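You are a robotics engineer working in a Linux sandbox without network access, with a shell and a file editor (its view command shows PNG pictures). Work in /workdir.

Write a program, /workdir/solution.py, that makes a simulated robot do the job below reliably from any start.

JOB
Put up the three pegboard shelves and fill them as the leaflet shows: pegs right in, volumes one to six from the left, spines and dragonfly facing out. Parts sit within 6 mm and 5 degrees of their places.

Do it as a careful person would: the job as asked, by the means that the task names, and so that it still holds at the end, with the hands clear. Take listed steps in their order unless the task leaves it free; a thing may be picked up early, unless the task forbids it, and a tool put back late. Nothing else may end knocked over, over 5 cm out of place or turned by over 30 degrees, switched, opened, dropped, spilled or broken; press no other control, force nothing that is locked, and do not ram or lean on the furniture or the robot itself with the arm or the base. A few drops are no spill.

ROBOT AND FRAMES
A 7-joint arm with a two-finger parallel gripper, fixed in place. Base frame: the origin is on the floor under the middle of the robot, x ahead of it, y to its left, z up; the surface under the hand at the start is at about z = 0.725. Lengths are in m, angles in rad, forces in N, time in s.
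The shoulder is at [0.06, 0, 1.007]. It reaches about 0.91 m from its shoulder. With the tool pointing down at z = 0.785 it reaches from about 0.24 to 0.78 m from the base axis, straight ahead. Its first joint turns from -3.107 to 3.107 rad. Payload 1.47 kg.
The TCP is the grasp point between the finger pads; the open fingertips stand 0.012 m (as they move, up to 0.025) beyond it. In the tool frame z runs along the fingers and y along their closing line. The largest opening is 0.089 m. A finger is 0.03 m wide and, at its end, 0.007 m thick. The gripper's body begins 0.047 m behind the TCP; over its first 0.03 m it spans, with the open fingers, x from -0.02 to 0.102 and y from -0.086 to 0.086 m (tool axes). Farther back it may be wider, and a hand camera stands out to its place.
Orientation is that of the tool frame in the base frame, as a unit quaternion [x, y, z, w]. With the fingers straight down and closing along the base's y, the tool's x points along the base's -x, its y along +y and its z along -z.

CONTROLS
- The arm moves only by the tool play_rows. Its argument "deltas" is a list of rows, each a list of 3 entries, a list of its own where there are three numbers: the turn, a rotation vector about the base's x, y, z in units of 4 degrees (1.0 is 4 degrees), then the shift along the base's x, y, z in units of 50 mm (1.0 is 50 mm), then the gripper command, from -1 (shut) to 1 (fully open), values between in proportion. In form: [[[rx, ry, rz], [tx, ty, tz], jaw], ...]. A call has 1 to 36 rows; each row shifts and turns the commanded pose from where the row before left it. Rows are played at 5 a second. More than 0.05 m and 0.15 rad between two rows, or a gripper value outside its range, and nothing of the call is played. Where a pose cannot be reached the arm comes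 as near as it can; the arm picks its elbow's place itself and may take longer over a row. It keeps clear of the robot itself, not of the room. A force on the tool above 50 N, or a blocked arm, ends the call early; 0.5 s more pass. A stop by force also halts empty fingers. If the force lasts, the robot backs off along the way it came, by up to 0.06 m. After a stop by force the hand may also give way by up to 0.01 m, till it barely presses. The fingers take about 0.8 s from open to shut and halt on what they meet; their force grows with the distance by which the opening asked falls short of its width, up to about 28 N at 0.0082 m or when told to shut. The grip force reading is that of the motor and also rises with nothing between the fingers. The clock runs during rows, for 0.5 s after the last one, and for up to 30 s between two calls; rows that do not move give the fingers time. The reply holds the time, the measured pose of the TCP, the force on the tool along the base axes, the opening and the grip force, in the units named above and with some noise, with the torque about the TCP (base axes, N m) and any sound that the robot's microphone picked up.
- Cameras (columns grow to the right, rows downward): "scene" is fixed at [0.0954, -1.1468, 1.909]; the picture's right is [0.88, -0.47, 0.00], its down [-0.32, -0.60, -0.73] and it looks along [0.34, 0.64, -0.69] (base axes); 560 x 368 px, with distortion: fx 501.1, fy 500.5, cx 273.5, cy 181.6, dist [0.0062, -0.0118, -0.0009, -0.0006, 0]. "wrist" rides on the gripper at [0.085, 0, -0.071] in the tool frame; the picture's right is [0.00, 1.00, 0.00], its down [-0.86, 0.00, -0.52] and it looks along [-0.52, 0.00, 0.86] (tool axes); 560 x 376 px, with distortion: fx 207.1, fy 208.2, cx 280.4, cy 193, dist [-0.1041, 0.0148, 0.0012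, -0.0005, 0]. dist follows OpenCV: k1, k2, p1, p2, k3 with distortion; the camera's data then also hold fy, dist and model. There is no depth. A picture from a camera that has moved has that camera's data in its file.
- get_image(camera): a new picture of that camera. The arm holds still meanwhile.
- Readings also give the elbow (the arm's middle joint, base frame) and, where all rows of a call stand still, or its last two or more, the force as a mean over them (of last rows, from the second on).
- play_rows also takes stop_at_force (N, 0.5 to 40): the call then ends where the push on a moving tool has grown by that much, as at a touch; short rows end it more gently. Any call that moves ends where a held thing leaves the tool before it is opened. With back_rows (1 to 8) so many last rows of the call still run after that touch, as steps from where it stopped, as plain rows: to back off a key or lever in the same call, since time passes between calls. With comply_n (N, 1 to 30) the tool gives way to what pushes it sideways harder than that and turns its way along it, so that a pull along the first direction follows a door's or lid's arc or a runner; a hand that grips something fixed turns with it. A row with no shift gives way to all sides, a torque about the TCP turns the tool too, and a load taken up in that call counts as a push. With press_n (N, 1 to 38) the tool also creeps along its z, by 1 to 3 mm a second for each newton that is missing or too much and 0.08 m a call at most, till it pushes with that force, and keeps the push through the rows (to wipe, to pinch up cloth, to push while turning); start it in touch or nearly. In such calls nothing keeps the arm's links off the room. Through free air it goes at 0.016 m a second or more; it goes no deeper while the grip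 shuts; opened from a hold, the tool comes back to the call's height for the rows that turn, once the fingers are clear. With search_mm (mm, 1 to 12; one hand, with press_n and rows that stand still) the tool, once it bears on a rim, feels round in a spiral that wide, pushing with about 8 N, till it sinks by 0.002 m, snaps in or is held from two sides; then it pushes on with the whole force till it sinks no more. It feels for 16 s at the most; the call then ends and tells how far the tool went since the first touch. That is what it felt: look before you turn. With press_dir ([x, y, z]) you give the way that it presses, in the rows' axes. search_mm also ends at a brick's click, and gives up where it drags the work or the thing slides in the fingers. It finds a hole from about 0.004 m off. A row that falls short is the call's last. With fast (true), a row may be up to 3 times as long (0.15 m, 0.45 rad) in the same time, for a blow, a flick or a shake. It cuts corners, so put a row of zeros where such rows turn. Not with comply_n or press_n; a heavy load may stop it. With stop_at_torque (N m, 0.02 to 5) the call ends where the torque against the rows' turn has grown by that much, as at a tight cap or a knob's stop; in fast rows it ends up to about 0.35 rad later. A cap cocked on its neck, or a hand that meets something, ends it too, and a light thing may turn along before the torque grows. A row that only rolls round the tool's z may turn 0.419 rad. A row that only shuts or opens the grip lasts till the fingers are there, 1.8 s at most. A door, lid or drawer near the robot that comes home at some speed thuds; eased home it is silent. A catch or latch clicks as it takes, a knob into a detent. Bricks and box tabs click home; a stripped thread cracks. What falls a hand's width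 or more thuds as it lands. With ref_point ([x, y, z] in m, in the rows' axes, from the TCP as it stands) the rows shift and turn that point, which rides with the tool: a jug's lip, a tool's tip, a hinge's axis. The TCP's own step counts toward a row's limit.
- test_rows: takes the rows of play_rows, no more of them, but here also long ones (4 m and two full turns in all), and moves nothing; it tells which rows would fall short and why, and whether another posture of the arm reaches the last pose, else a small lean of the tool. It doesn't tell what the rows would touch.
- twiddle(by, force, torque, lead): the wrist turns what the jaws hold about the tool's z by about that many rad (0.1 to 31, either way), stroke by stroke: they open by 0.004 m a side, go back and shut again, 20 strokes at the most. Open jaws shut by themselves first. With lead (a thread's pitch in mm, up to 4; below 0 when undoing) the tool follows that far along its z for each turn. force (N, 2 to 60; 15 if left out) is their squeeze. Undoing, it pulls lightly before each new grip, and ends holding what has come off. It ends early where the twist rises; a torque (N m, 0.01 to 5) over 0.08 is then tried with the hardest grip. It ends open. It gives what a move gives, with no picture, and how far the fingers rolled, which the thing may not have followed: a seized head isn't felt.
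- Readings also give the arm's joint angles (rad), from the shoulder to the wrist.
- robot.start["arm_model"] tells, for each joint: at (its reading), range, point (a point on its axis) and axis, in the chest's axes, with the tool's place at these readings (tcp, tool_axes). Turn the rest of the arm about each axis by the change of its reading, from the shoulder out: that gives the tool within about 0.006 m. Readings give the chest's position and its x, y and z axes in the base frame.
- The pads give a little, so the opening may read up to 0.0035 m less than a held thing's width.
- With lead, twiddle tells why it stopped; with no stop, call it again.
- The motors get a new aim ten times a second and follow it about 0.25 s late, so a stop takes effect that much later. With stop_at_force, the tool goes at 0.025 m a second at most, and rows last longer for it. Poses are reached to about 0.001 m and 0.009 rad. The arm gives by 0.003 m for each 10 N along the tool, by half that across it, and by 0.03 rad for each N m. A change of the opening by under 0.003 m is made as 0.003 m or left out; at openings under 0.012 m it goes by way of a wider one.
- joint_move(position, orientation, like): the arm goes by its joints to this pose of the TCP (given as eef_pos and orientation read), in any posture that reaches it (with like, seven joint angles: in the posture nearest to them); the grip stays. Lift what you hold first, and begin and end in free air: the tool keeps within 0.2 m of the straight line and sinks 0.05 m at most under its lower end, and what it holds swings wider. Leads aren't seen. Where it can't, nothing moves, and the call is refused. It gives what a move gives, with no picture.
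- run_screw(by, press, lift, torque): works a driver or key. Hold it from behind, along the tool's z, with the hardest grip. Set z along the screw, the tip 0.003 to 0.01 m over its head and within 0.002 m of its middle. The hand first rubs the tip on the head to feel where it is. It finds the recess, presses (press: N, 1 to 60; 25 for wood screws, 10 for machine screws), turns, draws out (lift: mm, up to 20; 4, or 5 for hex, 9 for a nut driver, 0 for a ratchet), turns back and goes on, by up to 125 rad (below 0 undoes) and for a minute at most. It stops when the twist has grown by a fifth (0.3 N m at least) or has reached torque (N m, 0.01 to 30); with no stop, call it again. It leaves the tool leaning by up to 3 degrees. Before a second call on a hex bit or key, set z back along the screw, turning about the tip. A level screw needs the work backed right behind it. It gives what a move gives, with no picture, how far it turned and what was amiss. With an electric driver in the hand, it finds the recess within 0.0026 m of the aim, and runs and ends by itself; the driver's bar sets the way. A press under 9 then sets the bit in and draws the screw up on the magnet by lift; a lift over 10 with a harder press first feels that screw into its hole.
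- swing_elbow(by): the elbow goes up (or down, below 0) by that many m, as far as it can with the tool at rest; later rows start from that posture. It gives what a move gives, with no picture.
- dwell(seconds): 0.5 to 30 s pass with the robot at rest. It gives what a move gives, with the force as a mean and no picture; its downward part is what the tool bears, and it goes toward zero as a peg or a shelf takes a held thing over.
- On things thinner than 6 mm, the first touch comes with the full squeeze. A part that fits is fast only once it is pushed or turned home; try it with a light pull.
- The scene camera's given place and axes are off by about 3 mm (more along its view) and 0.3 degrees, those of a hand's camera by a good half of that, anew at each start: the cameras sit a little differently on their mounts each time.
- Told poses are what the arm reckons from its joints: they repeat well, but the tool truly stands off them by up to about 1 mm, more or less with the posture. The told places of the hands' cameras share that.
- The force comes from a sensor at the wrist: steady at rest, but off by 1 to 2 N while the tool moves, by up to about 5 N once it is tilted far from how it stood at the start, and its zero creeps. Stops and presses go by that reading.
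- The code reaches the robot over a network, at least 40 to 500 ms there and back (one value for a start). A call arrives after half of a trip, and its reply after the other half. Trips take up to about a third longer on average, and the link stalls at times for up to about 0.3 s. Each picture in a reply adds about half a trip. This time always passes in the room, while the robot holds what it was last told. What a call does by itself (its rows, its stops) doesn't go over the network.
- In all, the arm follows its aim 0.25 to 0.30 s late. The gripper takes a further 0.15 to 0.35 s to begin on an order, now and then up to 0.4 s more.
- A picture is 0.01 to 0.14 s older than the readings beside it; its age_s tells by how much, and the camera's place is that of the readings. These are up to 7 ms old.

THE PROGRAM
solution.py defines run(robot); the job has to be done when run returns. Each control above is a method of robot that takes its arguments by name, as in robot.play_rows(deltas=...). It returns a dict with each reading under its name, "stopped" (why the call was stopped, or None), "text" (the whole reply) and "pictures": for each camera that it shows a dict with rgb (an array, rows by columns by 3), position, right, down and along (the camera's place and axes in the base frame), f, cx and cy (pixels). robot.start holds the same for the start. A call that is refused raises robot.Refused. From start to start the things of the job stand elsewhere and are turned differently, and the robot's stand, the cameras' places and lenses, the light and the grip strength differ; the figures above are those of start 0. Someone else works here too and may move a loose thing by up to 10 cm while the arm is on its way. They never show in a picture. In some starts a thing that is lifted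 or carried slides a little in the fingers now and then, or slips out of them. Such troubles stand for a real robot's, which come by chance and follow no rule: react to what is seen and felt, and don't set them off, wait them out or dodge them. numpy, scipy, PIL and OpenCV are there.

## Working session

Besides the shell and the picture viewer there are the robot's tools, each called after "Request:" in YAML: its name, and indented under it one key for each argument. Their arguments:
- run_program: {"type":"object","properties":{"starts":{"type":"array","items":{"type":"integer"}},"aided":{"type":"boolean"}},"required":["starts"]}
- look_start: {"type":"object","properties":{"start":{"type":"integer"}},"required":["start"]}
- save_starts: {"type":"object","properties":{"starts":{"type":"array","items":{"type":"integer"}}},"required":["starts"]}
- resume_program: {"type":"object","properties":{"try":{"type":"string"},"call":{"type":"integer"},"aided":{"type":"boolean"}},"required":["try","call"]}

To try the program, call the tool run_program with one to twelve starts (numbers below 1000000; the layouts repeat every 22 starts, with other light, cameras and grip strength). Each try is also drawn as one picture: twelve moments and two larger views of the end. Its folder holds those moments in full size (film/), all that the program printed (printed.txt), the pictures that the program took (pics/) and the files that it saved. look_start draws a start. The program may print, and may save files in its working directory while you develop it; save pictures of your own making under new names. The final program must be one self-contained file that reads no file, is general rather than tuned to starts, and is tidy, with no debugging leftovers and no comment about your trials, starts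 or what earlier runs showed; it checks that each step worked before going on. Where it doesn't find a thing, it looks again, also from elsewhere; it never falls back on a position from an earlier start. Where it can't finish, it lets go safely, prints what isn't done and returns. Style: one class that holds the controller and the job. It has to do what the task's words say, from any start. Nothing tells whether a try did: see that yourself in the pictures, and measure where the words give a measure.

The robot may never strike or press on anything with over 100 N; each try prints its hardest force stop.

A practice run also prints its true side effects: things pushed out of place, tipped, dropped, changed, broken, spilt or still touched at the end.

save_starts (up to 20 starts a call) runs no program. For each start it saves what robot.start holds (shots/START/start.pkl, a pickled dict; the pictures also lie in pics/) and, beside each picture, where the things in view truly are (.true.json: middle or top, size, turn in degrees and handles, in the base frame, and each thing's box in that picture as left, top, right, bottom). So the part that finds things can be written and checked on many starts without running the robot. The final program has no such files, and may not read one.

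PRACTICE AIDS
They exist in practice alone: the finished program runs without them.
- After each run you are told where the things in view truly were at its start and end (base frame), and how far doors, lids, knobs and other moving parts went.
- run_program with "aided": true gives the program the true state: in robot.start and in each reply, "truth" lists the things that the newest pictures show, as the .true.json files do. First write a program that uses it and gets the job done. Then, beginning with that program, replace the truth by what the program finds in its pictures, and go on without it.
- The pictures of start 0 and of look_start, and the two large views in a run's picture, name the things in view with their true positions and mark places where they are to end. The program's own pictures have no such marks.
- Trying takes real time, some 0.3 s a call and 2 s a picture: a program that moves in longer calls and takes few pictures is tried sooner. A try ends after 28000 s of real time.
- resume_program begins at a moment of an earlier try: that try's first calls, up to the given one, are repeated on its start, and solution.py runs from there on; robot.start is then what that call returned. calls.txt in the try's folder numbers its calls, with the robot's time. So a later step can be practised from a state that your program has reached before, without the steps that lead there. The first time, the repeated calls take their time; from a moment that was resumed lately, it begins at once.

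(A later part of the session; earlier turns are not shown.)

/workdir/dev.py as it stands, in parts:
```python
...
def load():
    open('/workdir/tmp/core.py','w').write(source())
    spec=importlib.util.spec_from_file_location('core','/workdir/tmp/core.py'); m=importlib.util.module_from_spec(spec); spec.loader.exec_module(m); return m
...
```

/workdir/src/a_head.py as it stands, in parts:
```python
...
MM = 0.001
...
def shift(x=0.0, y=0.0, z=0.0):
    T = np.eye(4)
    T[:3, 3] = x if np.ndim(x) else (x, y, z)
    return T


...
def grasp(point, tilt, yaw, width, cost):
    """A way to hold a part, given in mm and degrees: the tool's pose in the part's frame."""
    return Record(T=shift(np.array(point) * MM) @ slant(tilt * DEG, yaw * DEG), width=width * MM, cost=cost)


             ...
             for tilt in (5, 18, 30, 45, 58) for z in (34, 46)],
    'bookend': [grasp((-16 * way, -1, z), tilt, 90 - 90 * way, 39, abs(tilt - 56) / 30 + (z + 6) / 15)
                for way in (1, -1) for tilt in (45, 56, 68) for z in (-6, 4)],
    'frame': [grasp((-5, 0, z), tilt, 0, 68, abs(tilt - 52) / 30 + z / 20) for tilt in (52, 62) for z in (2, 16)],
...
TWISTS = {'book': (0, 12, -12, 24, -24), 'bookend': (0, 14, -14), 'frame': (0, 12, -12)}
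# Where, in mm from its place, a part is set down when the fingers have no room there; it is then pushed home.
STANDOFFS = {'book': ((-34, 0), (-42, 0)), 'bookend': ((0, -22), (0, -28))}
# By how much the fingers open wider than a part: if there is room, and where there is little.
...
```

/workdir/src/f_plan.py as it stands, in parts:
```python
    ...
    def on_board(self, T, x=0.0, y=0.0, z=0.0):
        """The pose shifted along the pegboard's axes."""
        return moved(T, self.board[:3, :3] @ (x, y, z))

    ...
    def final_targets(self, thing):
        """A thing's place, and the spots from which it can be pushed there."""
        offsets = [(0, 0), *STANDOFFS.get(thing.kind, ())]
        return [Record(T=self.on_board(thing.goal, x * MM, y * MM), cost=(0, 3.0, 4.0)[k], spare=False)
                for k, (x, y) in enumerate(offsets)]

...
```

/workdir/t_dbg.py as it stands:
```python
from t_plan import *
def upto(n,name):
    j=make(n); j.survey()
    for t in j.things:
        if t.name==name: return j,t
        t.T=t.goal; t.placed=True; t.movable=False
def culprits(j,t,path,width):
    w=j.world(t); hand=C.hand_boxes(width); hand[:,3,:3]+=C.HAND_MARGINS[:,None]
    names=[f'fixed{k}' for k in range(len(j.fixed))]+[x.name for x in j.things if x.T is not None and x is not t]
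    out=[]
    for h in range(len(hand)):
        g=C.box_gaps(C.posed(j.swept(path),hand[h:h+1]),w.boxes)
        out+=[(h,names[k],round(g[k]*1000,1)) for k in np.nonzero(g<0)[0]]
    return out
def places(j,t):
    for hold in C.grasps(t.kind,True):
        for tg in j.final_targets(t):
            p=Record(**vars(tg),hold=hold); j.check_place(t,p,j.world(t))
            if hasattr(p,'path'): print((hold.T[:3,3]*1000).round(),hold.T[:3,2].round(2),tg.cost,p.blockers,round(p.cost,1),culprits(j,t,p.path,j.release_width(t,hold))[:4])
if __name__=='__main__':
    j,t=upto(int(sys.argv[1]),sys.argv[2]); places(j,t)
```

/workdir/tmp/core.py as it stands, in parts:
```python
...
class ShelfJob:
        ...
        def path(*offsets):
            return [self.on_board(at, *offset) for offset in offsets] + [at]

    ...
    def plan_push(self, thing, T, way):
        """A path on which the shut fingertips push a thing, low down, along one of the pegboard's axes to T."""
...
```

```bash
cd /workdir && python - <<'E'
import re
p='src/a_head.py'; s=open(p).read()
s=s.replace("""    'bookend': [grasp((-16 * way, -1, z), tilt, 90 - 90 * way, 39, abs(tilt - 56) / 30 + (z + 6) / 15)
                for way in (1, -1) for tilt in (45, 56, 68) for z in (-6, 4)],""","""    'bookend': [grasp((-17 * way, -1, z), tilt, 90 - 90 * way, 39, abs(tilt - 56) / 30 + (z + 6) / 15)
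                for way in (1, -1) for tilt, z in ((45, -6), (56, -6), (68, -6), (45, 4), (56, 4), (68, 2), (75, 4))],""")
s=s.replace("""# Where, in mm from its place, a part is set down when the fingers have no room there; it is then pushed home.
STANDOFFS = {'book': ((-34, 0), (-42, 0)), 'bookend': ((0, -22), (0, -28))}""","""# Where a part is set down when the fingers have no room at its place, to be pushed home from there:
# mm toward the pegboard, mm along its own y, and the cost.
STANDOFFS = {'book': ((-34, 0, 3), (-42, 0, 4)), 'bookend': ((0, 30, 3), (-20, 30, 5))}""")
open(p,'w').write(s)
p='src/f_plan.py'; s=open(p).read()
s=s.replace("""        offsets = [(0, 0), *STANDOFFS.get(thing.kind, ())]
        return [Record(T=self.on_board(thing.goal, x * MM, y * MM), cost=(0, 3.0, 4.0)[k], spare=False)
                for k, (x, y) in enumerate(offsets)]""","""        return [Record(T=self.on_board(thing.goal, x * MM) @ shift(y=y * MM), cost=cost, spare=False)
                for x, y, cost in ((0, 0, 0), *STANDOFFS.get(thing.kind, ()))]""")
open(p,'w').write(s)
E
cat mk_layouts.py; python - <<'E'
import pickle
L=pickle.load(open('/workdir/tmp/layouts.pkl','rb')); print(L.keys()); print([(n,[k for k,v in L[n]['things'].items() if v is None]) for n in L])
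E
OMP_NUM_THREADS=1 timeout 500 python t_plan.py 3 | cut -c1-170
```

```text
from t_det import *
out={}
for s in range(12):
    j,vs,B=prep(s); j.board=B; j.fixed=np.concatenate([j.fixed,C.posed(B,C.FURNITURE)])
    j.log=lambda *a: print(*a) if a[0]=='cover' else None
    j.things=[Record(name=n,kind=k,shape=C.KINDS[k],T=None,placed=False,movable=False,grip=None,goal=B@C.shift(np.array(p)*.001)@C.turn(C.EZ*y*C.DEG)) for n,k,p,y in C.LEAFLET]
    j.log=lambda *a:None
    j.find_all(vs)
    tr={x['name'].split()[0]:x for x in truth(s)}
    bad=[c for k,c in enumerate('blue green red cream teal brown'.split()) if j.named(f'volume {k+1}').T is None or np.linalg.norm(j.named(f'volume {k+1}').T[:2,3]-tr[c]['centre'][:2])>.006 or abs((np.degrees(C.heading(j.named(f'volume {k+1}').T))-90-tr[c]['yaw']+180)%360-180)>3]
    print(s,'missing',[t.name for t in j.things if t.T is None],'wrong',bad,'grooves',[t.T[:3,2].round(1).tolist() for t in j.things if 'board' in t.kind])
    out[s]=dict(board=B,fixed=j.fixed,things={t.name:t.T for t in j.things})
pickle.dump(out,open('tmp/layouts.pkl','wb'))
dict_keys([0, 1, 2, 3, 4, 5, 6, 7, 8, 9, 10, 11])
[(0, []), (1, []), (2, []), (3, []), (4, []), (5, []), (6, []), (7, []), (8, []), (9, ['right bookend']), (10, ['right bookend']), (11, [])]
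== layout 3
0 1 plan volume 3 (set(), 3.2, [0.315, -0.54], 'aside', 0, False, 0.016, [-0.0, 0.0, 29.0], [0.0, 0.0, -1.0])
34 2 plan plant (set(), 3.1, [0.495, -0.541], 'aside', 0, False, 0.016, [-3.0, 0.0, 9.0], [0.24, -0.09, -0.97])
65 3 plan peg 1 (set(), 11.5, [0.778, 0.179], '', 0, False, 0.006, [-17.0, 0.0, 13.0], [0.64, 0.0, -0.77])
102 4 plan peg 2 ({'left bookend'}, 15.1, [0.778, 0.099], '', 0, False, 0.016, [-17.0, 0.0, 13.0], [0.74, -0.0, -0.67])
102 5 plan left bookend (set(), 2.4, [0.255, -0.66], 'aside', 0, False, 0.016, [0.0, -4.0, 5.0], [0.0, -0.0, -1.0])
129 6 plan peg 2 (set(), 4.8, [0.778, 0.099], '', 0, False, 0.016, [-17.0, 0.0, 13.0], [0.74, -0.0, -0.67])
163 7 plan peg 3 ({'volume 5'}, 15.4, [0.778, 0.019], '', 0, False, 0.016, [-17.0, 0.0, 13.0], [0.83, -0.0, -0.56])
163 7 plan volume 5 (set(), 4.9, [0.375, -0.51], 'aside', 0, False, 0.016, [-0.0, 0.0, 29.0], [0.0, 0.0, -1.0])
190 9 plan peg 3 (set(), 4.9, [0.778, 0.019], '', 0, False, 0.016, [-17.0, 0.0, 13.0], [0.83, -0.0, -0.56])
222 9 plan peg 4 (set(), 3.9, [0.778, -0.221], '', 0, False, 0.016, [-17.0, 0.0, 13.0], [0.74, -0.0, -0.67])
251 10 free long board None
251 15 plan long board (set(), 6.7, [0.346, 0.09], 'aside', 0, False, 0.016, [-35.0, -8.0, -0.0], [-0.0, -0.5, -0.87])
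281 16 plan peg 5 (set(), 2.9, [0.778, -0.301], '', 0, False, 0.016, [-17.0, 0.0, 13.0], [0.74, -0.0, -0.67])
312 16 plan peg 6 (set(), 1.9, [0.777, -0.381], '', 0, False, 0.016, [-17.0, 0.0, 13.0], [0.74, 0.0, -0.67])
341 18 plan long board (set(), 4.3, [0.762, -0.101], '', 0, False, 0.016, [-23.0, 0.0, 0.0], [-0.08, 0.25, -0.97])
378 20 plan left board ({'volume 1'}, 15.8, [0.762, 0.139], '', 0, False, 0.016, [-37.0, 0.0, 0.0], [0.5, -0.0, -0.87])
378 20 plan volume 1 (set(), 5.3, [0.435, -0.66], 'aside', 0, False, 0.016, [-10.0, 0.0, 36.0], [0.26, -0.01, -0.97])
407 22 plan left board (set(), 6.7, [0.762, 0.139], '', 0, False, 0.016, [-37.0, 0.0, 0.0], [0.5, -0.0, -0.87])
445 23 plan right board (set(), 3.1, [0.762, -0.341], '', 0, False, 0.016, [-23.0, 0.0, 0.0], [0.0, -0.0, -1.0])
482 24 plan left bookend (set(), 3.2, [0.762, -0.011], '', 0, False, 0.016, [-17.0, -1.0, -6.0], [0.23, -0.8, -0.56])
521 25 plan volume 1 (set(), 2.1, [0.762, -0.043], '', 0, False, 0.016, [-40.0, 0.0, 46.0], [0.25, -0.43, -0.87])
558 27 plan volume 2 ({'volume 6'}, 19.6, [0.728, -0.066], '', 12, False, 0.016, [-37.0, 0.0, 34.0], [0.31, 0.04, -0.95])
558 27 plan volume 6 (set(), 4.7, [0.255, -0.66], 'aside', 0, False, 0.01, [-10.0, 0.0, 36.0], [0.26, 0.02, -0.97])
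590 28 plan volume 2 (set(), 9.4, [0.728, -0.066], '', 12, False, 0.016, [-37.0, 0.0, 34.0], [0.31, 0.04, -0.95])
648 30 plan volume 3 (set(), 6.0, [0.728, -0.089], '', 0, False, 0.016, [-40.0, 0.0, 34.0], [0.21, -0.45, -0.87])
697 32 plan volume 4 (set(), 5.4, [0.728, -0.112], '', 0, False, 0.016, [-33.0, 0.0, 34.0], [0.08, 0.02, -1.0])
744 33 plan volume 5 (set(), 5.9, [0.728, -0.136], '', 0, False, 0.016, [-40.0, 0.0, 34.0], [0.26, -0.43, -0.87])
801 35 plan volume 6 (set(), 4.5, [0.728, -0.159], '', 0, False, 0.016, [-40.0, 0.0, 34.0], [0.14, -0.48, -0.87])
860 38 plan right bookend (set(), 1.5, [0.315, -0.54], 'aside', 0, False, 0.016, [0.0, -4.0, 5.0], [0.0, 0.0, -1.0])
891 39 plan right bookend (set(), 7.1, [0.762, -0.221], '', 0, False, 0.016, [17.0, -1.0, -6.0], [0.4, -0.84, -0.37])
930 41 plan right bookend (set(), 5.7, [0.762, -0.221], '', 0, False, 0.016, [17.0, -1.0, -6.0], [0.94, -0.0, -0.34])
962 41 plan right bookend (set(), 5.6, [0.762, -0.221], '', 0, False, 0.016, [17.0, -1.0, -6.0], [0.94, -0.0, -0.34])
991 42 plan right bookend (set(), 5.6, [0.762, -0.221], '', 0, False, 0.016, [17.0, -1.0, -6.0], [0.94, -0.0, -0.34])
1022 42 plan right bookend (set(), 5.9, [0.762, -0.221], '', 0, False, 0.016, [17.0, -1.0, -6.0], [0.94, -0.0, -0.34])
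1045 43 plan right bookend (set(), 5.8, [0.762, -0.221], '', 0, False, 0.016, [17.0, -1.0, -6.0], [0.94, -0.0, -0.34])
1073 43 plan right bookend (set(), 5.6, [0.762, -0.221], '', 0, False, 0.016, [17.0, -1.0, -6.0], [0.94, -0.0, -0.34])
1101 44 plan right bookend (set(), 5.6, [0.762, -0.221], '', 0, False, 0.016, [17.0, -1.0, -6.0], [0.94, -0.0, -0.34])
1130 44 plan right bookend (set(), 5.6, [0.762, -0.221], '', 0, False, 0.016, [17.0, -1.0, -6.0], [0.94, -0.0, -0.34])
1159 45 plan right bookend (set(), 5.6, [0.762, -0.221], '', 0, False, 0.016, [17.0, -1.0, -6.0], [0.94, -0.0, -0.34])
1188 46 plan right bookend (set(), 5.6, [0.762, -0.221], '', 0, False, 0.016, [17.0, -1.0, -6.0], [0.94, -0.0, -0.34])
1216 46 plan right bookend (set(), 5.8, [0.762, -0.221], '', 0, False, 0.016, [17.0, -1.0, -6.0], [0.94, -0.0, -0.34])
1245 47 plan right bookend (set(), 5.6, [0.762, -0.221], '', 0, False, 0.016, [17.0, -1.0, -6.0], [0.94, -0.0, -0.34])
1273 47 plan right bookend (set(), 5.6, [0.762, -0.221], '', 0, False, 0.016, [17.0, -1.0, -6.0], [0.94, -0.0, -0.34])
1302 48 plan right bookend (set(), 5.9, [0.762, -0.221], '', 0, False, 0.016, [17.0, -1.0, -6.0], [0.94, -0.0, -0.34])
1325 48 plan right bookend (set(), 5.8, [0.762, -0.221], '', 0, False, 0.016, [17.0, -1.0, -6.0], [0.94, -0.0, -0.34])
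1354 49 plan right bookend (set(), 5.6, [0.762, -0.221], '', 0, False, 0.016, [17.0, -1.0, -6.0], [0.94, -0.0, -0.34])
1383 49 plan right bookend (set(), 5.6, [0.762, -0.221], '', 0, False, 0.016, [17.0, -1.0, -6.0], [0.94, -0.0, -0.34])
1412 50 plan right bookend (set(), 5.6, [0.762, -0.221], '', 0, False, 0.016, [17.0, -1.0, -6.0], [0.94, -0.0, -0.34])
1443 51 plan right bookend (set(), 5.6, [0.762, -0.221], '', 0, False, 0.016, [17.0, -1.0, -6.0], [0.94, -0.0, -0.34])
1471 51 plan right bookend (set(), 5.8, [0.762, -0.221], '', 0, False, 0.016, [17.0, -1.0, -6.0], [0.94, -0.0, -0.34])
1500 52 plan right bookend (set(), 5.6, [0.762, -0.221], '', 0, False, 0.016, [17.0, -1.0, -6.0], [0.94, -0.0, -0.34])
1529 52 plan right bookend (set(), 5.6, [0.762, -0.221], '', 0, False, 0.016, [17.0, -1.0, -6.0], [0.94, -0.0, -0.34])
1558 53 plan right bookend (set(), 5.6, [0.762, -0.221], '', 0, False, 0.016, [17.0, -1.0, -6.0], [0.94, -0.0, -0.34])
1587 54 plan right bookend (set(), 5.6, [0.762, -0.221], '', 0, False, 0.016, [17.0, -1.0, -6.0], [0.94, -0.0, -0.34])
1615 54 plan right bookend (set(), 5.6, [0.762, -0.221], '', 0, False, 0.016, [17.0, -1.0, -6.0], [0.94, -0.0, -0.34])
1650 55 plan right bookend (set(), 5.8, [0.762, -0.221], '', 0, False, 0.016, [17.0, -1.0, -6.0], [0.94, -0.0, -0.34])
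1681 56 plan right bookend (set(), 5.6, [0.762, -0.221], '', 0, False, 0.016, [17.0, -1.0, -6.0], [0.94, -0.0, -0.34])
1709 56 plan right bookend (set(), 5.6, [0.762, -0.221], '', 0, False, 0.016, [17.0, -1.0, -6.0], [0.94, -0.0, -0.34])
1741 57 plan right bookend (set(), 5.9, [0.762, -0.221], '', 0, False, 0.016, [17.0, -1.0, -6.0], [0.94, -0.0, -0.34])
1774 58 plan right bookend (set(), 5.8, [0.762, -0.221], '', 0, False, 0.016, [17.0, -1.0, -6.0], [0.94, -0.0, -0.34])
1805 59 plan right bookend (set(), 5.6, [0.762, -0.221], '', 0, False, 0.016, [17.0, -1.0, -6.0], [0.94, -0.0, -0.34])
1836 59 plan right bookend (set(), 5.8, [0.762, -0.221], '', 0, False, 0.016, [17.0, -1.0, -6.0], [0.94, -0.0, -0.34])
1859 60 plan right bookend (set(), 5.8, [0.762, -0.221], '', 0, False, 0.016, [17.0, -1.0, -6.0], [0.94, -0.0, -0.34])
1885 60 plan right bookend (set(), 5.6, [0.762, -0.221], '', 0, False, 0.016, [17.0, -1.0, -6.0], [0.94, -0.0, -0.34])
1913 61 plan right bookend (set(), 5.8, [0.762, -0.221], '', 0, False, 0.016, [17.0, -1.0, -6.0], [0.94, -0.0, -0.34])
1942 61 plan right bookend (set(), 5.6, [0.762, -0.221], '', 0, False, 0.016, [17.0, -1.0, -6.0], [0.94, -0.0, -0.34])
1971 62 plan right bookend (set(), 5.6, [0.762, -0.221], '', 0, False, 0.016, [17.0, -1.0, -6.0], [0.94, -0.0, -0.34])
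1999 62 plan right bookend (set(), 5.8, [0.762, -0.221], '', 0, False, 0.016, [17.0, -1.0, -6.0], [0.94, -0.0, -0.34])
2031 63 plan right bookend (set(), 5.8, [0.762, -0.221], '', 0, False, 0.016, [17.0, -1.0, -6.0], [0.94, -0.0, -0.34])
2061 64 plan right bookend (set(), 5.6, [0.762, -0.221], '', 0, False, 0.016, [17.0, -1.0, -6.0], [0.94, -0.0, -0.34])
2090 65 plan right bookend (set(), 5.6, [0.762, -0.221], '', 0, False, 0.016, [17.0, -1.0, -6.0], [0.94, -0.0, -0.34])
2119 65 plan right bookend (set(), 5.6, [0.762, -0.221], '', 0, False, 0.016, [17.0, -1.0, -6.0], [0.94, -0.0, -0.34])
2151 66 plan right bookend (set(), 5.6, [0.762, -0.221], '', 0, False, 0.016, [17.0, -1.0, -6.0], [0.94, -0.0, -0.34])
2179 66 plan right bookend (set(), 5.9, [0.762, -0.221], '', 0, False, 0.016, [17.0, -1.0, -6.0], [0.94, -0.0, -0.34])
2203 67 plan right bookend (set(), 5.6, [0.762, -0.221], '', 0, False, 0.016, [17.0, -1.0, -6.0], [0.94, -0.0, -0.34])
2232 67 plan right bookend (set(), 5.6, [0.762, -0.221], '', 0, False, 0.016, [17.0, -1.0, -6.0], [0.94, -0.0, -0.34])
2260 68 plan right bookend (set(), 5.8, [0.762, -0.221], '', 0, False, 0.016, [17.0, -1.0, -6.0], [0.94, -0.0, -0.34])
2286 68 plan right bookend (set(), 5.6, [0.762, -0.221], '', 0, False, 0.016, [17.0, -1.0, -6.0], [0.94, -0.0, -0.34])
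2314 69 plan right bookend (set(), 5.6, [0.762, -0.221], '', 0, False, 0.016, [17.0, -1.0, -6.0], [0.94, -0.0, -0.34])
2343 70 plan right bookend (set(), 5.6, [0.762, -0.221], '', 0, False, 0.016, [17.0, -1.0, -6.0], [0.94, -0.0, -0.34])
2372 70 plan right bookend (set(), 5.6, [0.762, -0.221], '', 0, False, 0.016, [17.0, -1.0, -6.0], [0.94, -0.0, -0.34])
2400 71 plan right bookend (set(), 5.8, [0.762, -0.221], '', 0, False, 0.016, [17.0, -1.0, -6.0], [0.94, -0.0, -0.34])
2426 71 plan right bookend (set(), 5.6, [0.762, -0.221], '', 0, False, 0.016, [17.0, -1.0, -6.0], [0.94, -0.0, -0.34])
2458 72 plan right bookend (set(), 5.6, [0.762, -0.221], '', 0, False, 0.016, [17.0, -1.0, -6.0], [0.94, -0.0, -0.34])
2486 73 plan right bookend (set(), 5.6, [0.762, -0.221], '', 0, False, 0.016, [17.0, -1.0, -6.0], [0.94, -0.0, -0.34])
2515 73 plan right bookend (set(), 5.6, [0.762, -0.221], '', 0, False, 0.016, [17.0, -1.0, -6.0], [0.94, -0.0, -0.34])
2544 74 plan right bookend (set(), 5.6, [0.762, -0.221], '', 0, False, 0.016, [17.0, -1.0, -6.0], [0.94, -0.0, -0.34])
2575 74 plan right bookend (set(), 5.9, [0.762, -0.221], '', 0, False, 0.016, [17.0, -1.0, -6.0], [0.94, -0.0, -0.34])
2599 75 plan right bookend (set(), 5.9, [0.762, -0.221], '', 0, False, 0.016, [17.0, -1.0, -6.0], [0.94, -0.0, -0.34])
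2622 75 plan right bookend (set(), 5.8, [0.762, -0.221], '', 0, False, 0.016, [17.0, -1.0, -6.0], [0.94, -0.0, -0.34])
2647 75 plan right bookend (set(), 6.0, [0.762, -0.221], '', 0, False, 0.016, [17.0, -1.0, -6.0], [0.94, -0.0, -0.34])
2671 76 plan right bookend (set(), 6.0, [0.762, -0.221], '', 0, False, 0.016, [17.0, -1.0, -6.0], [0.94, -0.0, -0.34])
2695 76 plan right bookend (set(), 5.9, [0.762, -0.221], '', 0, False, 0.016, [17.0, -1.0, -6.0], [0.94, -0.0, -0.34])
2718 76 plan right bookend (set(), 5.8, [0.762, -0.221], '', 0, False, 0.016, [17.0, -1.0, -6.0], [0.94, -0.0, -0.34])
2743 77 plan right bookend (set(), 5.8, [0.762, -0.221], '', 0, False, 0.016, [17.0, -1.0, -6.0], [0.94, -0.0, -0.34])
2772 77 plan right bookend (set(), 5.6, [0.762, -0.221], '', 0, False, 0.016, [17.0, -1.0, -6.0], [0.94, -0.0, -0.34])
2801 78 plan right bookend (set(), 5.6, [0.762, -0.221], '', 0, False, 0.016, [17.0, -1.0, -6.0], [0.94, -0.0, -0.34])
2833 79 plan right bookend (set(), 6.1, [0.762, -0.221], '', 0, False, 0.016, [17.0, -1.0, -6.0], [0.94, -0.0, -0.34])
2869 80 plan right bookend (set(), 5.9, [0.762, -0.221], '', 0, False, 0.016, [17.0, -1.0, -6.0], [0.94, -0.0, -0.34])
2899 81 plan right bookend (set(), 5.6, [0.762, -0.221], '', 0, False, 0.016, [17.0, -1.0, -6.0], [0.94, -0.0, -0.34])
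2928 81 plan right bookend (set(), 5.6, [0.762, -0.221], '', 0, False, 0.016, [17.0, -1.0, -6.0], [0.94, -0.0, -0.34])
2956 82 plan right bookend (set(), 5.8, [0.762, -0.221], '', 0, False, 0.016, [17.0, -1.0, -6.0], [0.94, -0.0, -0.34])
2988 82 plan right bookend (set(), 5.6, [0.762, -0.221], '', 0, False, 0.016, [17.0, -1.0, -6.0], [0.94, -0.0, -0.34])
3020 83 plan right bookend (set(), 5.6, [0.762, -0.221], '', 0, False, 0.016, [17.0, -1.0, -6.0], [0.94, -0.0, -0.34])
3048 83 plan right bookend (set(), 5.8, [0.762, -0.221], '', 0, False, 0.016, [17.0, -1.0, -6.0], [0.94, -0.0, -0.34])
3074 84 plan right bookend (set(), 5.6, [0.762, -0.221], '', 0, False, 0.016, [17.0, -1.0, -6.0], [0.94, -0.0, -0.34])
3103 85 plan right bookend (set(), 5.6, [0.762, -0.221], '', 0, False, 0.016, [17.0, -1.0, -6.0], [0.94, -0.0, -0.34])
3134 85 plan right bookend (set(), 5.9, [0.762, -0.221], '', 0, False, 0.016, [17.0, -1.0, -6.0], [0.94, -0.0, -0.34])
3165 86 plan right bookend (set(), 5.6, [0.762, -0.221], '', 0, False, 0.016, [17.0, -1.0, -6.0], [0.94, -0.0, -0.34])
3194 87 plan right bookend (set(), 5.6, [0.762, -0.221], '', 0, False, 0.016, [17.0, -1.0, -6.0], [0.94, -0.0, -0.34])
3222 87 plan right bookend (set(), 5.9, [0.762, -0.221], '', 0, False, 0.016, [17.0, -1.0, -6.0], [0.94, -0.0, -0.34])
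3245 88 plan right bookend (set(), 5.8, [0.762, -0.221], '', 0, False, 0.016, [17.0, -1.0, -6.0], [0.94, -0.0, -0.34])
3274 88 plan right bookend (set(), 5.6, [0.762, -0.221], '', 0, False, 0.016, [17.0, -1.0, -6.0], [0.94, -0.0, -0.34])
3303 89 plan right bookend (set(), 5.6, [0.762, -0.221], '', 0, False, 0.016, [17.0, -1.0, -6.0], [0.94, -0.0, -0.34])
3332 89 plan right bookend (set(), 5.6, [0.762, -0.221], '', 0, False, 0.016, [17.0, -1.0, -6.0], [0.94, -0.0, -0.34])
3363 90 plan right bookend (set(), 6.0, [0.762, -0.221], '', 0, False, 0.016, [17.0, -1.0, -6.0], [0.94, -0.0, -0.34])
3386 90 plan right bookend (set(), 5.9, [0.762, -0.221], '', 0, False, 0.016, [17.0, -1.0, -6.0], [0.94, -0.0, -0.34])
3410 91 plan right bookend (set(), 5.8, [0.762, -0.221], '', 0, False, 0.016, [17.0, -1.0, -6.0], [0.94, -0.0, -0.34])
< truncated lines 135-580 >
..., 5.8, [0.762, -0.221], '', 0, False, 0.016, [17.0, -1.0, -6.0], [0.94, -0.0, -0.34])
16349 387 plan right bookend (set(), 5.6, [0.762, -0.221], '', 0, False, 0.016, [17.0, -1.0, -6.0], [0.94, -0.0, -0.34])
16378 388 plan right bookend (set(), 5.6, [0.762, -0.221], '', 0, False, 0.016, [17.0, -1.0, -6.0], [0.94, -0.0, -0.34])
16407 388 plan right bookend (set(), 5.6, [0.762, -0.221], '', 0, False, 0.016, [17.0, -1.0, -6.0], [0.94, -0.0, -0.34])
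16439 389 plan right bookend (set(), 5.8, [0.762, -0.221], '', 0, False, 0.016, [17.0, -1.0, -6.0], [0.94, -0.0, -0.34])
16471 390 plan right bookend (set(), 5.9, [0.762, -0.221], '', 0, False, 0.016, [17.0, -1.0, -6.0], [0.94, -0.0, -0.34])
16495 390 plan right bookend (set(), 5.8, [0.762, -0.221], '', 0, False, 0.016, [17.0, -1.0, -6.0], [0.94, -0.0, -0.34])
16521 391 plan right bookend (set(), 5.6, [0.762, -0.221], '', 0, False, 0.016, [17.0, -1.0, -6.0], [0.94, -0.0, -0.34])
16550 391 plan right bookend (set(), 5.6, [0.762, -0.221], '', 0, False, 0.016, [17.0, -1.0, -6.0], [0.94, -0.0, -0.34])
16578 392 plan right bookend (set(), 5.9, [0.762, -0.221], '', 0, False, 0.016, [17.0, -1.0, -6.0], [0.94, -0.0, -0.34])
16601 392 plan right bookend (set(), 5.9, [0.762, -0.221], '', 0, False, 0.016, [17.0, -1.0, -6.0], [0.94, -0.0, -0.34])
16626 393 plan right bookend (set(), 6.0, [0.762, -0.221], '', 0, False, 0.016, [17.0, -1.0, -6.0], [0.94, -0.0, -0.34])
16650 393 plan right bookend (set(), 5.9, [0.762, -0.221], '', 0, False, 0.016, [17.0, -1.0, -6.0], [0.94, -0.0, -0.34])
16674 394 plan right bookend (set(), 5.8, [0.762, -0.221], '', 0, False, 0.016, [17.0, -1.0, -6.0], [0.94, -0.0, -0.34])
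16699 394 plan right bookend (set(), 5.9, [0.762, -0.221], '', 0, False, 0.016, [17.0, -1.0, -6.0], [0.94, -0.0, -0.34])
16724 395 plan right bookend (set(), 6.0, [0.762, -0.221], '', 0, False, 0.016, [17.0, -1.0, -6.0], [0.94, -0.0, -0.34])
16747 395 plan right bookend (set(), 5.9, [0.762, -0.221], '', 0, False, 0.016, [17.0, -1.0, -6.0], [0.94, -0.0, -0.34])
16771 395 plan right bookend (set(), 5.8, [0.762, -0.221], '', 0, False, 0.016, [17.0, -1.0, -6.0], [0.94, -0.0, -0.34])
16803 396 plan right bookend (set(), 5.9, [0.762, -0.221], '', 0, False, 0.016, [17.0, -1.0, -6.0], [0.94, -0.0, -0.34])
16833 397 plan right bookend (set(), 5.6, [0.762, -0.221], '', 0, False, 0.016, [17.0, -1.0, -6.0], [0.94, -0.0, -0.34])
16862 398 plan right bookend (set(), 5.6, [0.762, -0.221], '', 0, False, 0.016, [17.0, -1.0, -6.0], [0.94, -0.0, -0.34])
16890 398 plan right bookend (set(), 5.9, [0.762, -0.221], '', 0, False, 0.016, [17.0, -1.0, -6.0], [0.94, -0.0, -0.34])
16914 399 plan right bookend (set(), 5.9, [0.762, -0.221], '', 0, False, 0.016, [17.0, -1.0, -6.0], [0.94, -0.0, -0.34])
16937 399 plan right bookend (set(), 5.9, [0.762, -0.221], '', 0, False, 0.016, [17.0, -1.0, -6.0], [0.94, -0.0, -0.34])
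16966 400 plan right bookend (set(), 5.6, [0.762, -0.221], '', 0, False, 0.016, [17.0, -1.0, -6.0], [0.94, -0.0, -0.34])
16994 400 plan right bookend (set(), 6.0, [0.762, -0.221], '', 0, False, 0.016, [17.0, -1.0, -6.0], [0.94, -0.0, -0.34])
17018 401 plan right bookend (set(), 5.9, [0.762, -0.221], '', 0, False, 0.016, [17.0, -1.0, -6.0], [0.94, -0.0, -0.34])
17043 401 plan right bookend (set(), 5.6, [0.762, -0.221], '', 0, False, 0.016, [17.0, -1.0, -6.0], [0.94, -0.0, -0.34])
17072 402 plan right bookend (set(), 5.6, [0.762, -0.221], '', 0, False, 0.016, [17.0, -1.0, -6.0], [0.94, -0.0, -0.34])
17101 403 plan right bookend (set(), 5.6, [0.762, -0.221], '', 0, False, 0.016, [17.0, -1.0, -6.0], [0.94, -0.0, -0.34])
17130 403 plan right bookend (set(), 5.6, [0.762, -0.221], '', 0, False, 0.016, [17.0, -1.0, -6.0], [0.94, -0.0, -0.34])
17158 404 plan right bookend (set(), 5.8, [0.762, -0.221], '', 0, False, 0.016, [17.0, -1.0, -6.0], [0.94, -0.0, -0.34])
17184 404 plan right bookend (set(), 5.6, [0.762, -0.221], '', 0, False, 0.016, [17.0, -1.0, -6.0], [0.94, -0.0, -0.34])
17212 405 plan right bookend (set(), 5.9, [0.762, -0.221], '', 0, False, 0.016, [17.0, -1.0, -6.0], [0.94, -0.0, -0.34])
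17236 405 plan right bookend (set(), 5.6, [0.762, -0.221], '', 0, False, 0.016, [17.0, -1.0, -6.0], [0.94, -0.0, -0.34])
17265 406 plan right bookend (set(), 5.6, [0.762, -0.221], '', 0, False, 0.016, [17.0, -1.0, -6.0], [0.94, -0.0, -0.34])
17294 407 plan right bookend (set(), 5.6, [0.762, -0.221], '', 0, False, 0.016, [17.0, -1.0, -6.0], [0.94, -0.0, -0.34])
17323 407 plan right bookend (set(), 5.6, [0.762, -0.221], '', 0, False, 0.016, [17.0, -1.0, -6.0], [0.94, -0.0, -0.34])
17351 408 plan right bookend (set(), 6.3, [0.762, -0.221], '', 0, False, 0.016, [17.0, -1.0, -6.0], [0.94, -0.0, -0.34])
17383 409 plan right bookend (set(), 5.8, [0.762, -0.221], '', 0, False, 0.016, [17.0, -1.0, -6.0], [0.94, -0.0, -0.34])
17408 409 plan right bookend (set(), 6.0, [0.762, -0.221], '', 0, False, 0.016, [17.0, -1.0, -6.0], [0.94, -0.0, -0.34])
17432 410 plan right bookend (set(), 5.9, [0.762, -0.221], '', 0, False, 0.016, [17.0, -1.0, -6.0], [0.94, -0.0, -0.34])
17456 410 plan right bookend (set(), 5.9, [0.762, -0.221], '', 0, False, 0.016, [17.0, -1.0, -6.0], [0.94, -0.0, -0.34])
17479 410 plan right bookend (set(), 5.8, [0.762, -0.221], '', 0, False, 0.016, [17.0, -1.0, -6.0], [0.94, -0.0, -0.34])
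17508 411 plan right bookend (set(), 5.6, [0.762, -0.221], '', 0, False, 0.016, [17.0, -1.0, -6.0], [0.94, -0.0, -0.34])
17543 412 plan right bookend (set(), 5.8, [0.762, -0.221], '', 0, False, 0.016, [17.0, -1.0, -6.0], [0.94, -0.0, -0.34])
17573 413 plan right bookend (set(), 5.6, [0.762, -0.221], '', 0, False, 0.016, [17.0, -1.0, -6.0], [0.94, -0.0, -0.34])
17601 414 plan right bookend (set(), 5.9, [0.762, -0.221], '', 0, False, 0.016, [17.0, -1.0, -6.0], [0.94, -0.0, -0.34])
17625 414 plan right bookend (set(), 5.9, [0.762, -0.221], '', 0, False, 0.016, [17.0, -1.0, -6.0], [0.94, -0.0, -0.34])
17648 414 plan right bookend (set(), 5.8, [0.762, -0.221], '', 0, False, 0.016, [17.0, -1.0, -6.0], [0.94, -0.0, -0.34])
17683 415 plan right bookend (set(), 5.9, [0.762, -0.221], '', 0, False, 0.016, [17.0, -1.0, -6.0], [0.94, -0.0, -0.34])
17713 416 plan right bookend (set(), 5.8, [0.762, -0.221], '', 0, False, 0.016, [17.0, -1.0, -6.0], [0.94, -0.0, -0.34])
17736 416 plan right bookend (set(), 5.8, [0.762, -0.221], '', 0, False, 0.016, [17.0, -1.0, -6.0], [0.94, -0.0, -0.34])
17765 417 plan right bookend (set(), 5.6, [0.762, -0.221], '', 0, False, 0.016, [17.0, -1.0, -6.0], [0.94, -0.0, -0.34])
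17794 418 plan right bookend (set(), 5.6, [0.762, -0.221], '', 0, False, 0.016, [17.0, -1.0, -6.0], [0.94, -0.0, -0.34])
17823 418 plan right bookend (set(), 5.6, [0.762, -0.221], '', 0, False, 0.016, [17.0, -1.0, -6.0], [0.94, -0.0, -0.34])
17855 419 plan right bookend (set(), 5.8, [0.762, -0.221], '', 0, False, 0.016, [17.0, -1.0, -6.0], [0.94, -0.0, -0.34])
17885 420 plan right bookend (set(), 5.6, [0.762, -0.221], '', 0, False, 0.016, [17.0, -1.0, -6.0], [0.94, -0.0, -0.34])
17914 421 plan right bookend (set(), 5.6, [0.762, -0.221], '', 0, False, 0.016, [17.0, -1.0, -6.0], [0.94, -0.0, -0.34])
17942 421 plan right bookend (set(), 5.6, [0.762, -0.221], '', 0, False, 0.016, [17.0, -1.0, -6.0], [0.94, -0.0, -0.34])
17971 422 plan right bookend (set(), 5.9, [0.762, -0.221], '', 0, False, 0.016, [17.0, -1.0, -6.0], [0.94, -0.0, -0.34])
17994 422 plan right bookend (set(), 5.8, [0.762, -0.221], '', 0, False, 0.016, [17.0, -1.0, -6.0], [0.94, -0.0, -0.34])
18020 423 plan right bookend (set(), 5.6, [0.762, -0.221], '', 0, False, 0.016, [17.0, -1.0, -6.0], [0.94, -0.0, -0.34])
18049 424 plan right bookend (set(), 5.6, [0.762, -0.221], '', 0, False, 0.016, [17.0, -1.0, -6.0], [0.94, -0.0, -0.34])
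18078 424 plan right bookend (set(), 5.6, [0.762, -0.221], '', 0, False, 0.016, [17.0, -1.0, -6.0], [0.94, -0.0, -0.34])
18106 425 plan right bookend (set(), 5.6, [0.762, -0.221], '', 0, False, 0.016, [17.0, -1.0, -6.0], [0.94, -0.0, -0.34])
18135 426 plan right bookend (set(), 5.6, [0.762, -0.221], '', 0, False, 0.016, [17.0, -1.0, -6.0], [0.94, -0.0, -0.34])
18167 426 plan right bookend (set(), 5.8, [0.762, -0.221], '', 0, False, 0.016, [17.0, -1.0, -6.0], [0.94, -0.0, -0.34])
18197 427 plan right bookend (set(), 5.6, [0.762, -0.221], '', 0, False, 0.016, [17.0, -1.0, -6.0], [0.94, -0.0, -0.34])
18229 428 plan right bookend (set(), 5.8, [0.762, -0.221], '', 0, False, 0.016, [17.0, -1.0, -6.0], [0.94, -0.0, -0.34])
18262 429 plan right bookend (set(), 5.9, [0.762, -0.221], '', 0, False, 0.016, [17.0, -1.0, -6.0], [0.94, -0.0, -0.34])
18292 430 plan right bookend (set(), 6.1, [0.762, -0.221], '', 0, False, 0.016, [17.0, -1.0, -6.0], [0.94, -0.0, -0.34])
18325 431 plan right bookend (set(), 5.6, [0.762, -0.221], '', 0, False, 0.016, [17.0, -1.0, -6.0], [0.94, -0.0, -0.34])
18360 432 plan right bookend (set(), 5.6, [0.762, -0.221], '', 0, False, 0.016, [17.0, -1.0, -6.0], [0.94, -0.0, -0.34])
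18388 432 plan right bookend (set(), 5.8, [0.762, -0.221], '', 0, False, 0.016, [17.0, -1.0, -6.0], [0.94, -0.0, -0.34])
18417 433 plan right bookend (set(), 5.6, [0.762, -0.221], '', 0, False, 0.016, [17.0, -1.0, -6.0], [0.94, -0.0, -0.34])
18446 434 plan right bookend (set(), 5.6, [0.762, -0.221], '', 0, False, 0.016, [17.0, -1.0, -6.0], [0.94, -0.0, -0.34])
18477 434 plan right bookend (set(), 6.1, [0.762, -0.221], '', 0, False, 0.016, [17.0, -1.0, -6.0], [0.94, -0.0, -0.34])
18510 435 plan right bookend (set(), 5.9, [0.762, -0.221], '', 0, False, 0.016, [17.0, -1.0, -6.0], [0.94, -0.0, -0.34])
18540 436 plan right bookend (set(), 5.6, [0.762, -0.221], '', 0, False, 0.016, [17.0, -1.0, -6.0], [0.94, -0.0, -0.34])
18572 437 plan right bookend (set(), 5.6, [0.762, -0.221], '', 0, False, 0.016, [17.0, -1.0, -6.0], [0.94, -0.0, -0.34])
18600 437 plan right bookend (set(), 5.9, [0.762, -0.221], '', 0, False, 0.016, [17.0, -1.0, -6.0], [0.94, -0.0, -0.34])
18624 438 plan right bookend (set(), 5.9, [0.762, -0.221], '', 0, False, 0.016, [17.0, -1.0, -6.0], [0.94, -0.0, -0.34])
18649 438 plan right bookend (set(), 5.8, [0.762, -0.221], '', 0, False, 0.016, [17.0, -1.0, -6.0], [0.94, -0.0, -0.34])
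18678 439 plan right bookend (set(), 5.6, [0.762, -0.221], '', 0, False, 0.016, [17.0, -1.0, -6.0], [0.94, -0.0, -0.34])
18707 440 plan right bookend (set(), 5.6, [0.762, -0.221], '', 0, False, 0.016, [17.0, -1.0, -6.0], [0.94, -0.0, -0.34])
18735 440 plan right bookend (set(), 5.8, [0.762, -0.221], '', 0, False, 0.016, [17.0, -1.0, -6.0], [0.94, -0.0, -0.34])
18761 441 plan right bookend (set(), 5.6, [0.762, -0.221], '', 0, False, 0.016, [17.0, -1.0, -6.0], [0.94, -0.0, -0.34])
18792 441 plan right bookend (set(), 5.6, [0.762, -0.221], '', 0, False, 0.016, [17.0, -1.0, -6.0], [0.94, -0.0, -0.34])
18821 442 plan right bookend (set(), 5.6, [0.762, -0.221], '', 0, False, 0.016, [17.0, -1.0, -6.0], [0.94, -0.0, -0.34])
18850 443 plan right bookend (set(), 5.6, [0.762, -0.221], '', 0, False, 0.016, [17.0, -1.0, -6.0], [0.94, -0.0, -0.34])
18879 443 plan right bookend (set(), 5.6, [0.762, -0.221], '', 0, False, 0.016, [17.0, -1.0, -6.0], [0.94, -0.0, -0.34])
18908 444 plan right bookend (set(), 5.6, [0.762, -0.221], '', 0, False, 0.016, [17.0, -1.0, -6.0], [0.94, -0.0, -0.34])
18936 445 plan right bookend (set(), 5.6, [0.762, -0.221], '', 0, False, 0.016, [17.0, -1.0, -6.0], [0.94, -0.0, -0.34])
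18968 445 plan right bookend (set(), 5.8, [0.762, -0.221], '', 0, False, 0.016, [17.0, -1.0, -6.0], [0.94, -0.0, -0.34])
19001 447 plan right bookend (set(), 5.8, [0.762, -0.221], '', 0, False, 0.016, [17.0, -1.0, -6.0], [0.94, -0.0, -0.34])
19034 447 plan right bookend (set(), 5.9, [0.762, -0.221], '', 0, False, 0.016, [17.0, -1.0, -6.0], [0.94, -0.0, -0.34])
19058 448 plan right bookend (set(), 5.8, [0.762, -0.221], '', 0, False, 0.016, [17.0, -1.0, -6.0], [0.94, -0.0, -0.34])
19083 448 plan right bookend (set(), 5.6, [0.762, -0.221], '', 0, False, 0.016, [17.0, -1.0, -6.0], [0.94, -0.0, -0.34])
19112 449 plan right bookend (set(), 5.9, [0.762, -0.221], '', 0, False, 0.016, [17.0, -1.0, -6.0], [0.94, -0.0, -0.34])
19135 449 plan right bookend (set(), 5.8, [0.762, -0.221], '', 0, False, 0.016, [17.0, -1.0, -6.0], [0.94, -0.0, -0.34])
19164 450 plan right bookend (set(), 5.6, [0.762, -0.221], '', 0, False, 0.016, [17.0, -1.0, -6.0], [0.94, -0.0, -0.34])
19193 451 plan right bookend (set(), 5.6, [0.762, -0.221], '', 0, False, 0.016, [17.0, -1.0, -6.0], [0.94, -0.0, -0.34])
19221 451 plan right bookend (set(), 5.8, [0.762, -0.221], '', 0, False, 0.016, [17.0, -1.0, -6.0], [0.94, -0.0, -0.34])
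19247 452 plan right bookend (set(), 5.6, [0.762, -0.221], '', 0, False, 0.016, [17.0, -1.0, -6.0], [0.94, -0.0, -0.34])
19275 452 plan right bookend (set(), 5.6, [0.762, -0.221], '', 0, False, 0.016, [17.0, -1.0, -6.0], [0.94, -0.0, -0.34])
19304 453 plan right bookend (set(), 6.0, [0.762, -0.221], '', 0, False, 0.016, [17.0, -1.0, -6.0], [0.94, -0.0, -0.34])
19327 453 plan right bookend (set(), 5.9, [0.762, -0.221], '', 0, False, 0.016, [17.0, -1.0, -6.0], [0.94, -0.0, -0.34])
19351 454 plan right bookend (set(), 5.9, [0.762, -0.221], '', 0, False, 0.016, [17.0, -1.0, -6.0], [0.94, -0.0, -0.34])
19374 454 plan right bookend (set(), 5.8, [0.762, -0.221], '', 0, False, 0.016, [17.0, -1.0, -6.0], [0.94, -0.0, -0.34])
19399 455 plan right bookend (set(), 5.9, [0.762, -0.221], '', 0, False, 0.016, [17.0, -1.0, -6.0], [0.94, -0.0, -0.34])
19423 455 plan right bookend (set(), 5.8, [0.762, -0.221], '', 0, False, 0.016, [17.0, -1.0, -6.0], [0.94, -0.0, -0.34])
19447 455 plan right bookend (set(), 5.8, [0.762, -0.221], '', 0, False, 0.016, [17.0, -1.0, -6.0], [0.94, -0.0, -0.34])
19475 456 plan right bookend (set(), 5.6, [0.762, -0.221], '', 0, False, 0.016, [17.0, -1.0, -6.0], [0.94, -0.0, -0.34])
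19504 457 plan right bookend (set(), 5.6, [0.762, -0.221], '', 0, False, 0.016, [17.0, -1.0, -6.0], [0.94, -0.0, -0.34])
19533 457 plan right bookend (set(), 5.6, [0.762, -0.221], '', 0, False, 0.016, [17.0, -1.0, -6.0], [0.94, -0.0, -0.34])
19562 458 plan right bookend (set(), 5.6, [0.762, -0.221], '', 0, False, 0.016, [17.0, -1.0, -6.0], [0.94, -0.0, -0.34])
19590 458 plan right bookend (set(), 5.9, [0.762, -0.221], '', 0, False, 0.016, [17.0, -1.0, -6.0], [0.94, -0.0, -0.34])
19614 459 plan right bookend (set(), 5.8, [0.762, -0.221], '', 0, False, 0.016, [17.0, -1.0, -6.0], [0.94, -0.0, -0.34])
19642 459 plan right bookend (set(), 5.6, [0.762, -0.221], '', 0, False, 0.016, [17.0, -1.0, -6.0], [0.94, -0.0, -0.34])
19670 460 plan right bookend (set(), 5.9, [0.762, -0.221], '', 0, False, 0.016, [17.0, -1.0, -6.0], [0.94, -0.0, -0.34])
19699 461 plan right bookend (set(), 5.6, [0.762, -0.221], '', 0, False, 0.016, [17.0, -1.0, -6.0], [0.94, -0.0, -0.34])
19727 461 plan right bookend (set(), 5.8, [0.762, -0.221], '', 0, False, 0.016, [17.0, -1.0, -6.0], [0.94, -0.0, -0.34])
19756 462 plan right bookend (set(), 5.6, [0.762, -0.221], '', 0, False, 0.016, [17.0, -1.0, -6.0], [0.94, -0.0, -0.34])
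```

```bash
cd /workdir && cat > t_push.py <<'E'
from t_dbg import *
j,t=upto(int(sys.argv[1]),'right bookend')
t.T=t.goal@C.shift(y=.03)
orig=j.hand_clash
def hc(path,w,world):
    r=orig(path,w,world); print(path[-1][:3,2].round(2),path[-1][:3,0].round(2),r,culprits(j,t,path,w)[:4]); return r
j.hand_clash=hc
p=j.plan_push(t,t.goal,C.EY); print(p.blockers,p.cost)
E
timeout 100 python t_push.py 3 | cut -c1-200 | head -20
```

```text
[ 0.69  0.48 -0.54] [ 0.57 -0.82  0.  ] ({None}, 4.281403140816054) [(1, 'peg 5', np.float64(-0.3)), (2, 'peg 5', np.float64(-1.6)), (6, 'peg 5', np.float64(-10.0)), (6, 'right board', np.float64(-4.3
[ 0.69  0.48 -0.54] [-0.57  0.82  0.  ] ({None}, 4.281403140816055) [(4, 'peg 5', np.float64(-0.3)), (5, 'peg 5', np.float64(-1.6)), (6, 'peg 5', np.float64(-10.0)), (6, 'right board', np.float64(-4.3
[ 0.79  0.29 -0.54] [ 0.34 -0.94  0.  ] ({None}, 4.2623020195764925) [(6, 'peg 5', np.float64(-2.2)), (7, 'peg 5', np.float64(-4.8)), (8, 'peg 5', np.float64(-14.3)), (8, 'right board', np.float64(-5.
[ 0.79  0.29 -0.54] [-0.34  0.94  0.  ] ({None}, 3.262302019576493) [(6, 'peg 5', np.float64(-2.2)), (7, 'peg 5', np.float64(-4.8)), (8, 'peg 5', np.float64(-14.3)), (8, 'right board', np.float64(-5.0
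[ 0.54  0.64 -0.54] [ 0.77 -0.64  0.  ] ({None}, 5.9416341216795825) [(1, 'peg 5', np.float64(-6.9)), (1, 'right board', np.float64(-0.6)), (2, 'peg 5', np.float64(-9.6)), (2, 'right board', np.float6
[ 0.54  0.64 -0.54] [-0.77  0.64  0.  ] ({None}, 4.304086267253514) [(1, 'peg 5', np.float64(-0.2)), (4, 'peg 5', np.float64(-6.9)), (4, 'right board', np.float64(-0.6)), (5, 'peg 5', np.float64(-9.6)
[ 0.61  0.43 -0.67] [ 0.57 -0.82  0.  ] ({None}, 4.089989477580609) [(1, 'peg 5', np.float64(-4.6)), (2, 'peg 5', np.float64(-5.9)), (2, 'right board', np.float64(-0.4)), (6, 'peg 5', np.float64(-13.5
[ 0.61  0.43 -0.67] [-0.57  0.82  0.  ] ({None}, 4.089989477580609) [(4, 'peg 5', np.float64(-4.6)), (5, 'peg 5', np.float64(-5.9)), (5, 'right board', np.float64(-0.4)), (6, 'peg 5', np.float64(-13.5
[ 0.7   0.25 -0.67] [ 0.34 -0.94  0.  ] ({None}, 4.071667379762983) [(6, 'peg 5', np.float64(-4.7)), (6, 'right board', np.float64(-4.9)), (7, 'peg 5', np.float64(-8.8)), (7, 'right board', np.float64
[ 0.7   0.25 -0.67] [-0.34  0.94  0.  ] ({None}, 3.252899884560575) [(6, 'peg 5', np.float64(-4.7)), (6, 'right board', np.float64(-4.9)), (7, 'peg 5', np.float64(-8.8)), (7, 'right board', np.float64
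[ 0.48  0.57 -0.67] [ 0.77 -0.64  0.  ] ({None}, 5.2751174519600035) [(1, 'peg 5', np.float64(-6.9)), (1, 'right board', np.float64(-5.3)), (2, 'peg 5', np.float64(-15.4)), (2, 'right board', np.float
[ 0.48  0.57 -0.67] [-0.77  0.64  0.  ] ({None}, 4.114347715030896) [(1, 'peg 5', np.float64(-5.0)), (2, 'peg 5', np.float64(-1.6)), (4, 'peg 5', np.float64(-6.9)), (4, 'right board', np.float64(-5.3)
[ 0.75  0.53 -0.39] [ 0.57 -0.82  0.  ] ({None}, 4.445590585492569) [(1, 'peg 5', np.float64(-0.1)), (3, 'long board', np.float64(-0.3)), (4, 'long board', np.float64(-0.1)), (6, 'peg 5', np.float64(-
[ 0.75  0.53 -0.39] [-0.57  0.82  0.  ] ({None}, 3.9392167947395937) [(0, 'long board', np.float64(-0.3)), (1, 'long board', np.float64(-0.1)), (4, 'peg 5', np.float64(-0.1)), (6, 'peg 5', np.float64(
[ 0.87  0.31 -0.39] [ 0.34 -0.94  0.  ] ({None}, 3.564419513338146) [(8, 'peg 5', np.float64(-2.3))]
[ 0.87  0.31 -0.39] [-0.34  0.94  0.  ] ({None}, 2.9495430301000516) [(8, 'peg 5', np.float64(-2.3))]
[ 0.59  0.7  -0.39] [ 0.77 -0.64  0.  ] ({None}, 6.306368178015564) [(1, 'peg 5', np.float64(-5.6)), (2, 'peg 5', np.float64(-4.9)), (3, 'long board', np.float64(-0.5)), (4, 'long board', np.float64(-
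[ 0.59  0.7  -0.39] [-0.77  0.64  0.  ] ({None}, 4.445590585492568) [(0, 'long board', np.float64(-0.5)), (1, 'long board', np.float64(-0.3)), (4, 'peg 5', np.float64(-5.6)), (5, 'peg 5', np.float64(-
{None} 1.284420942244816
```

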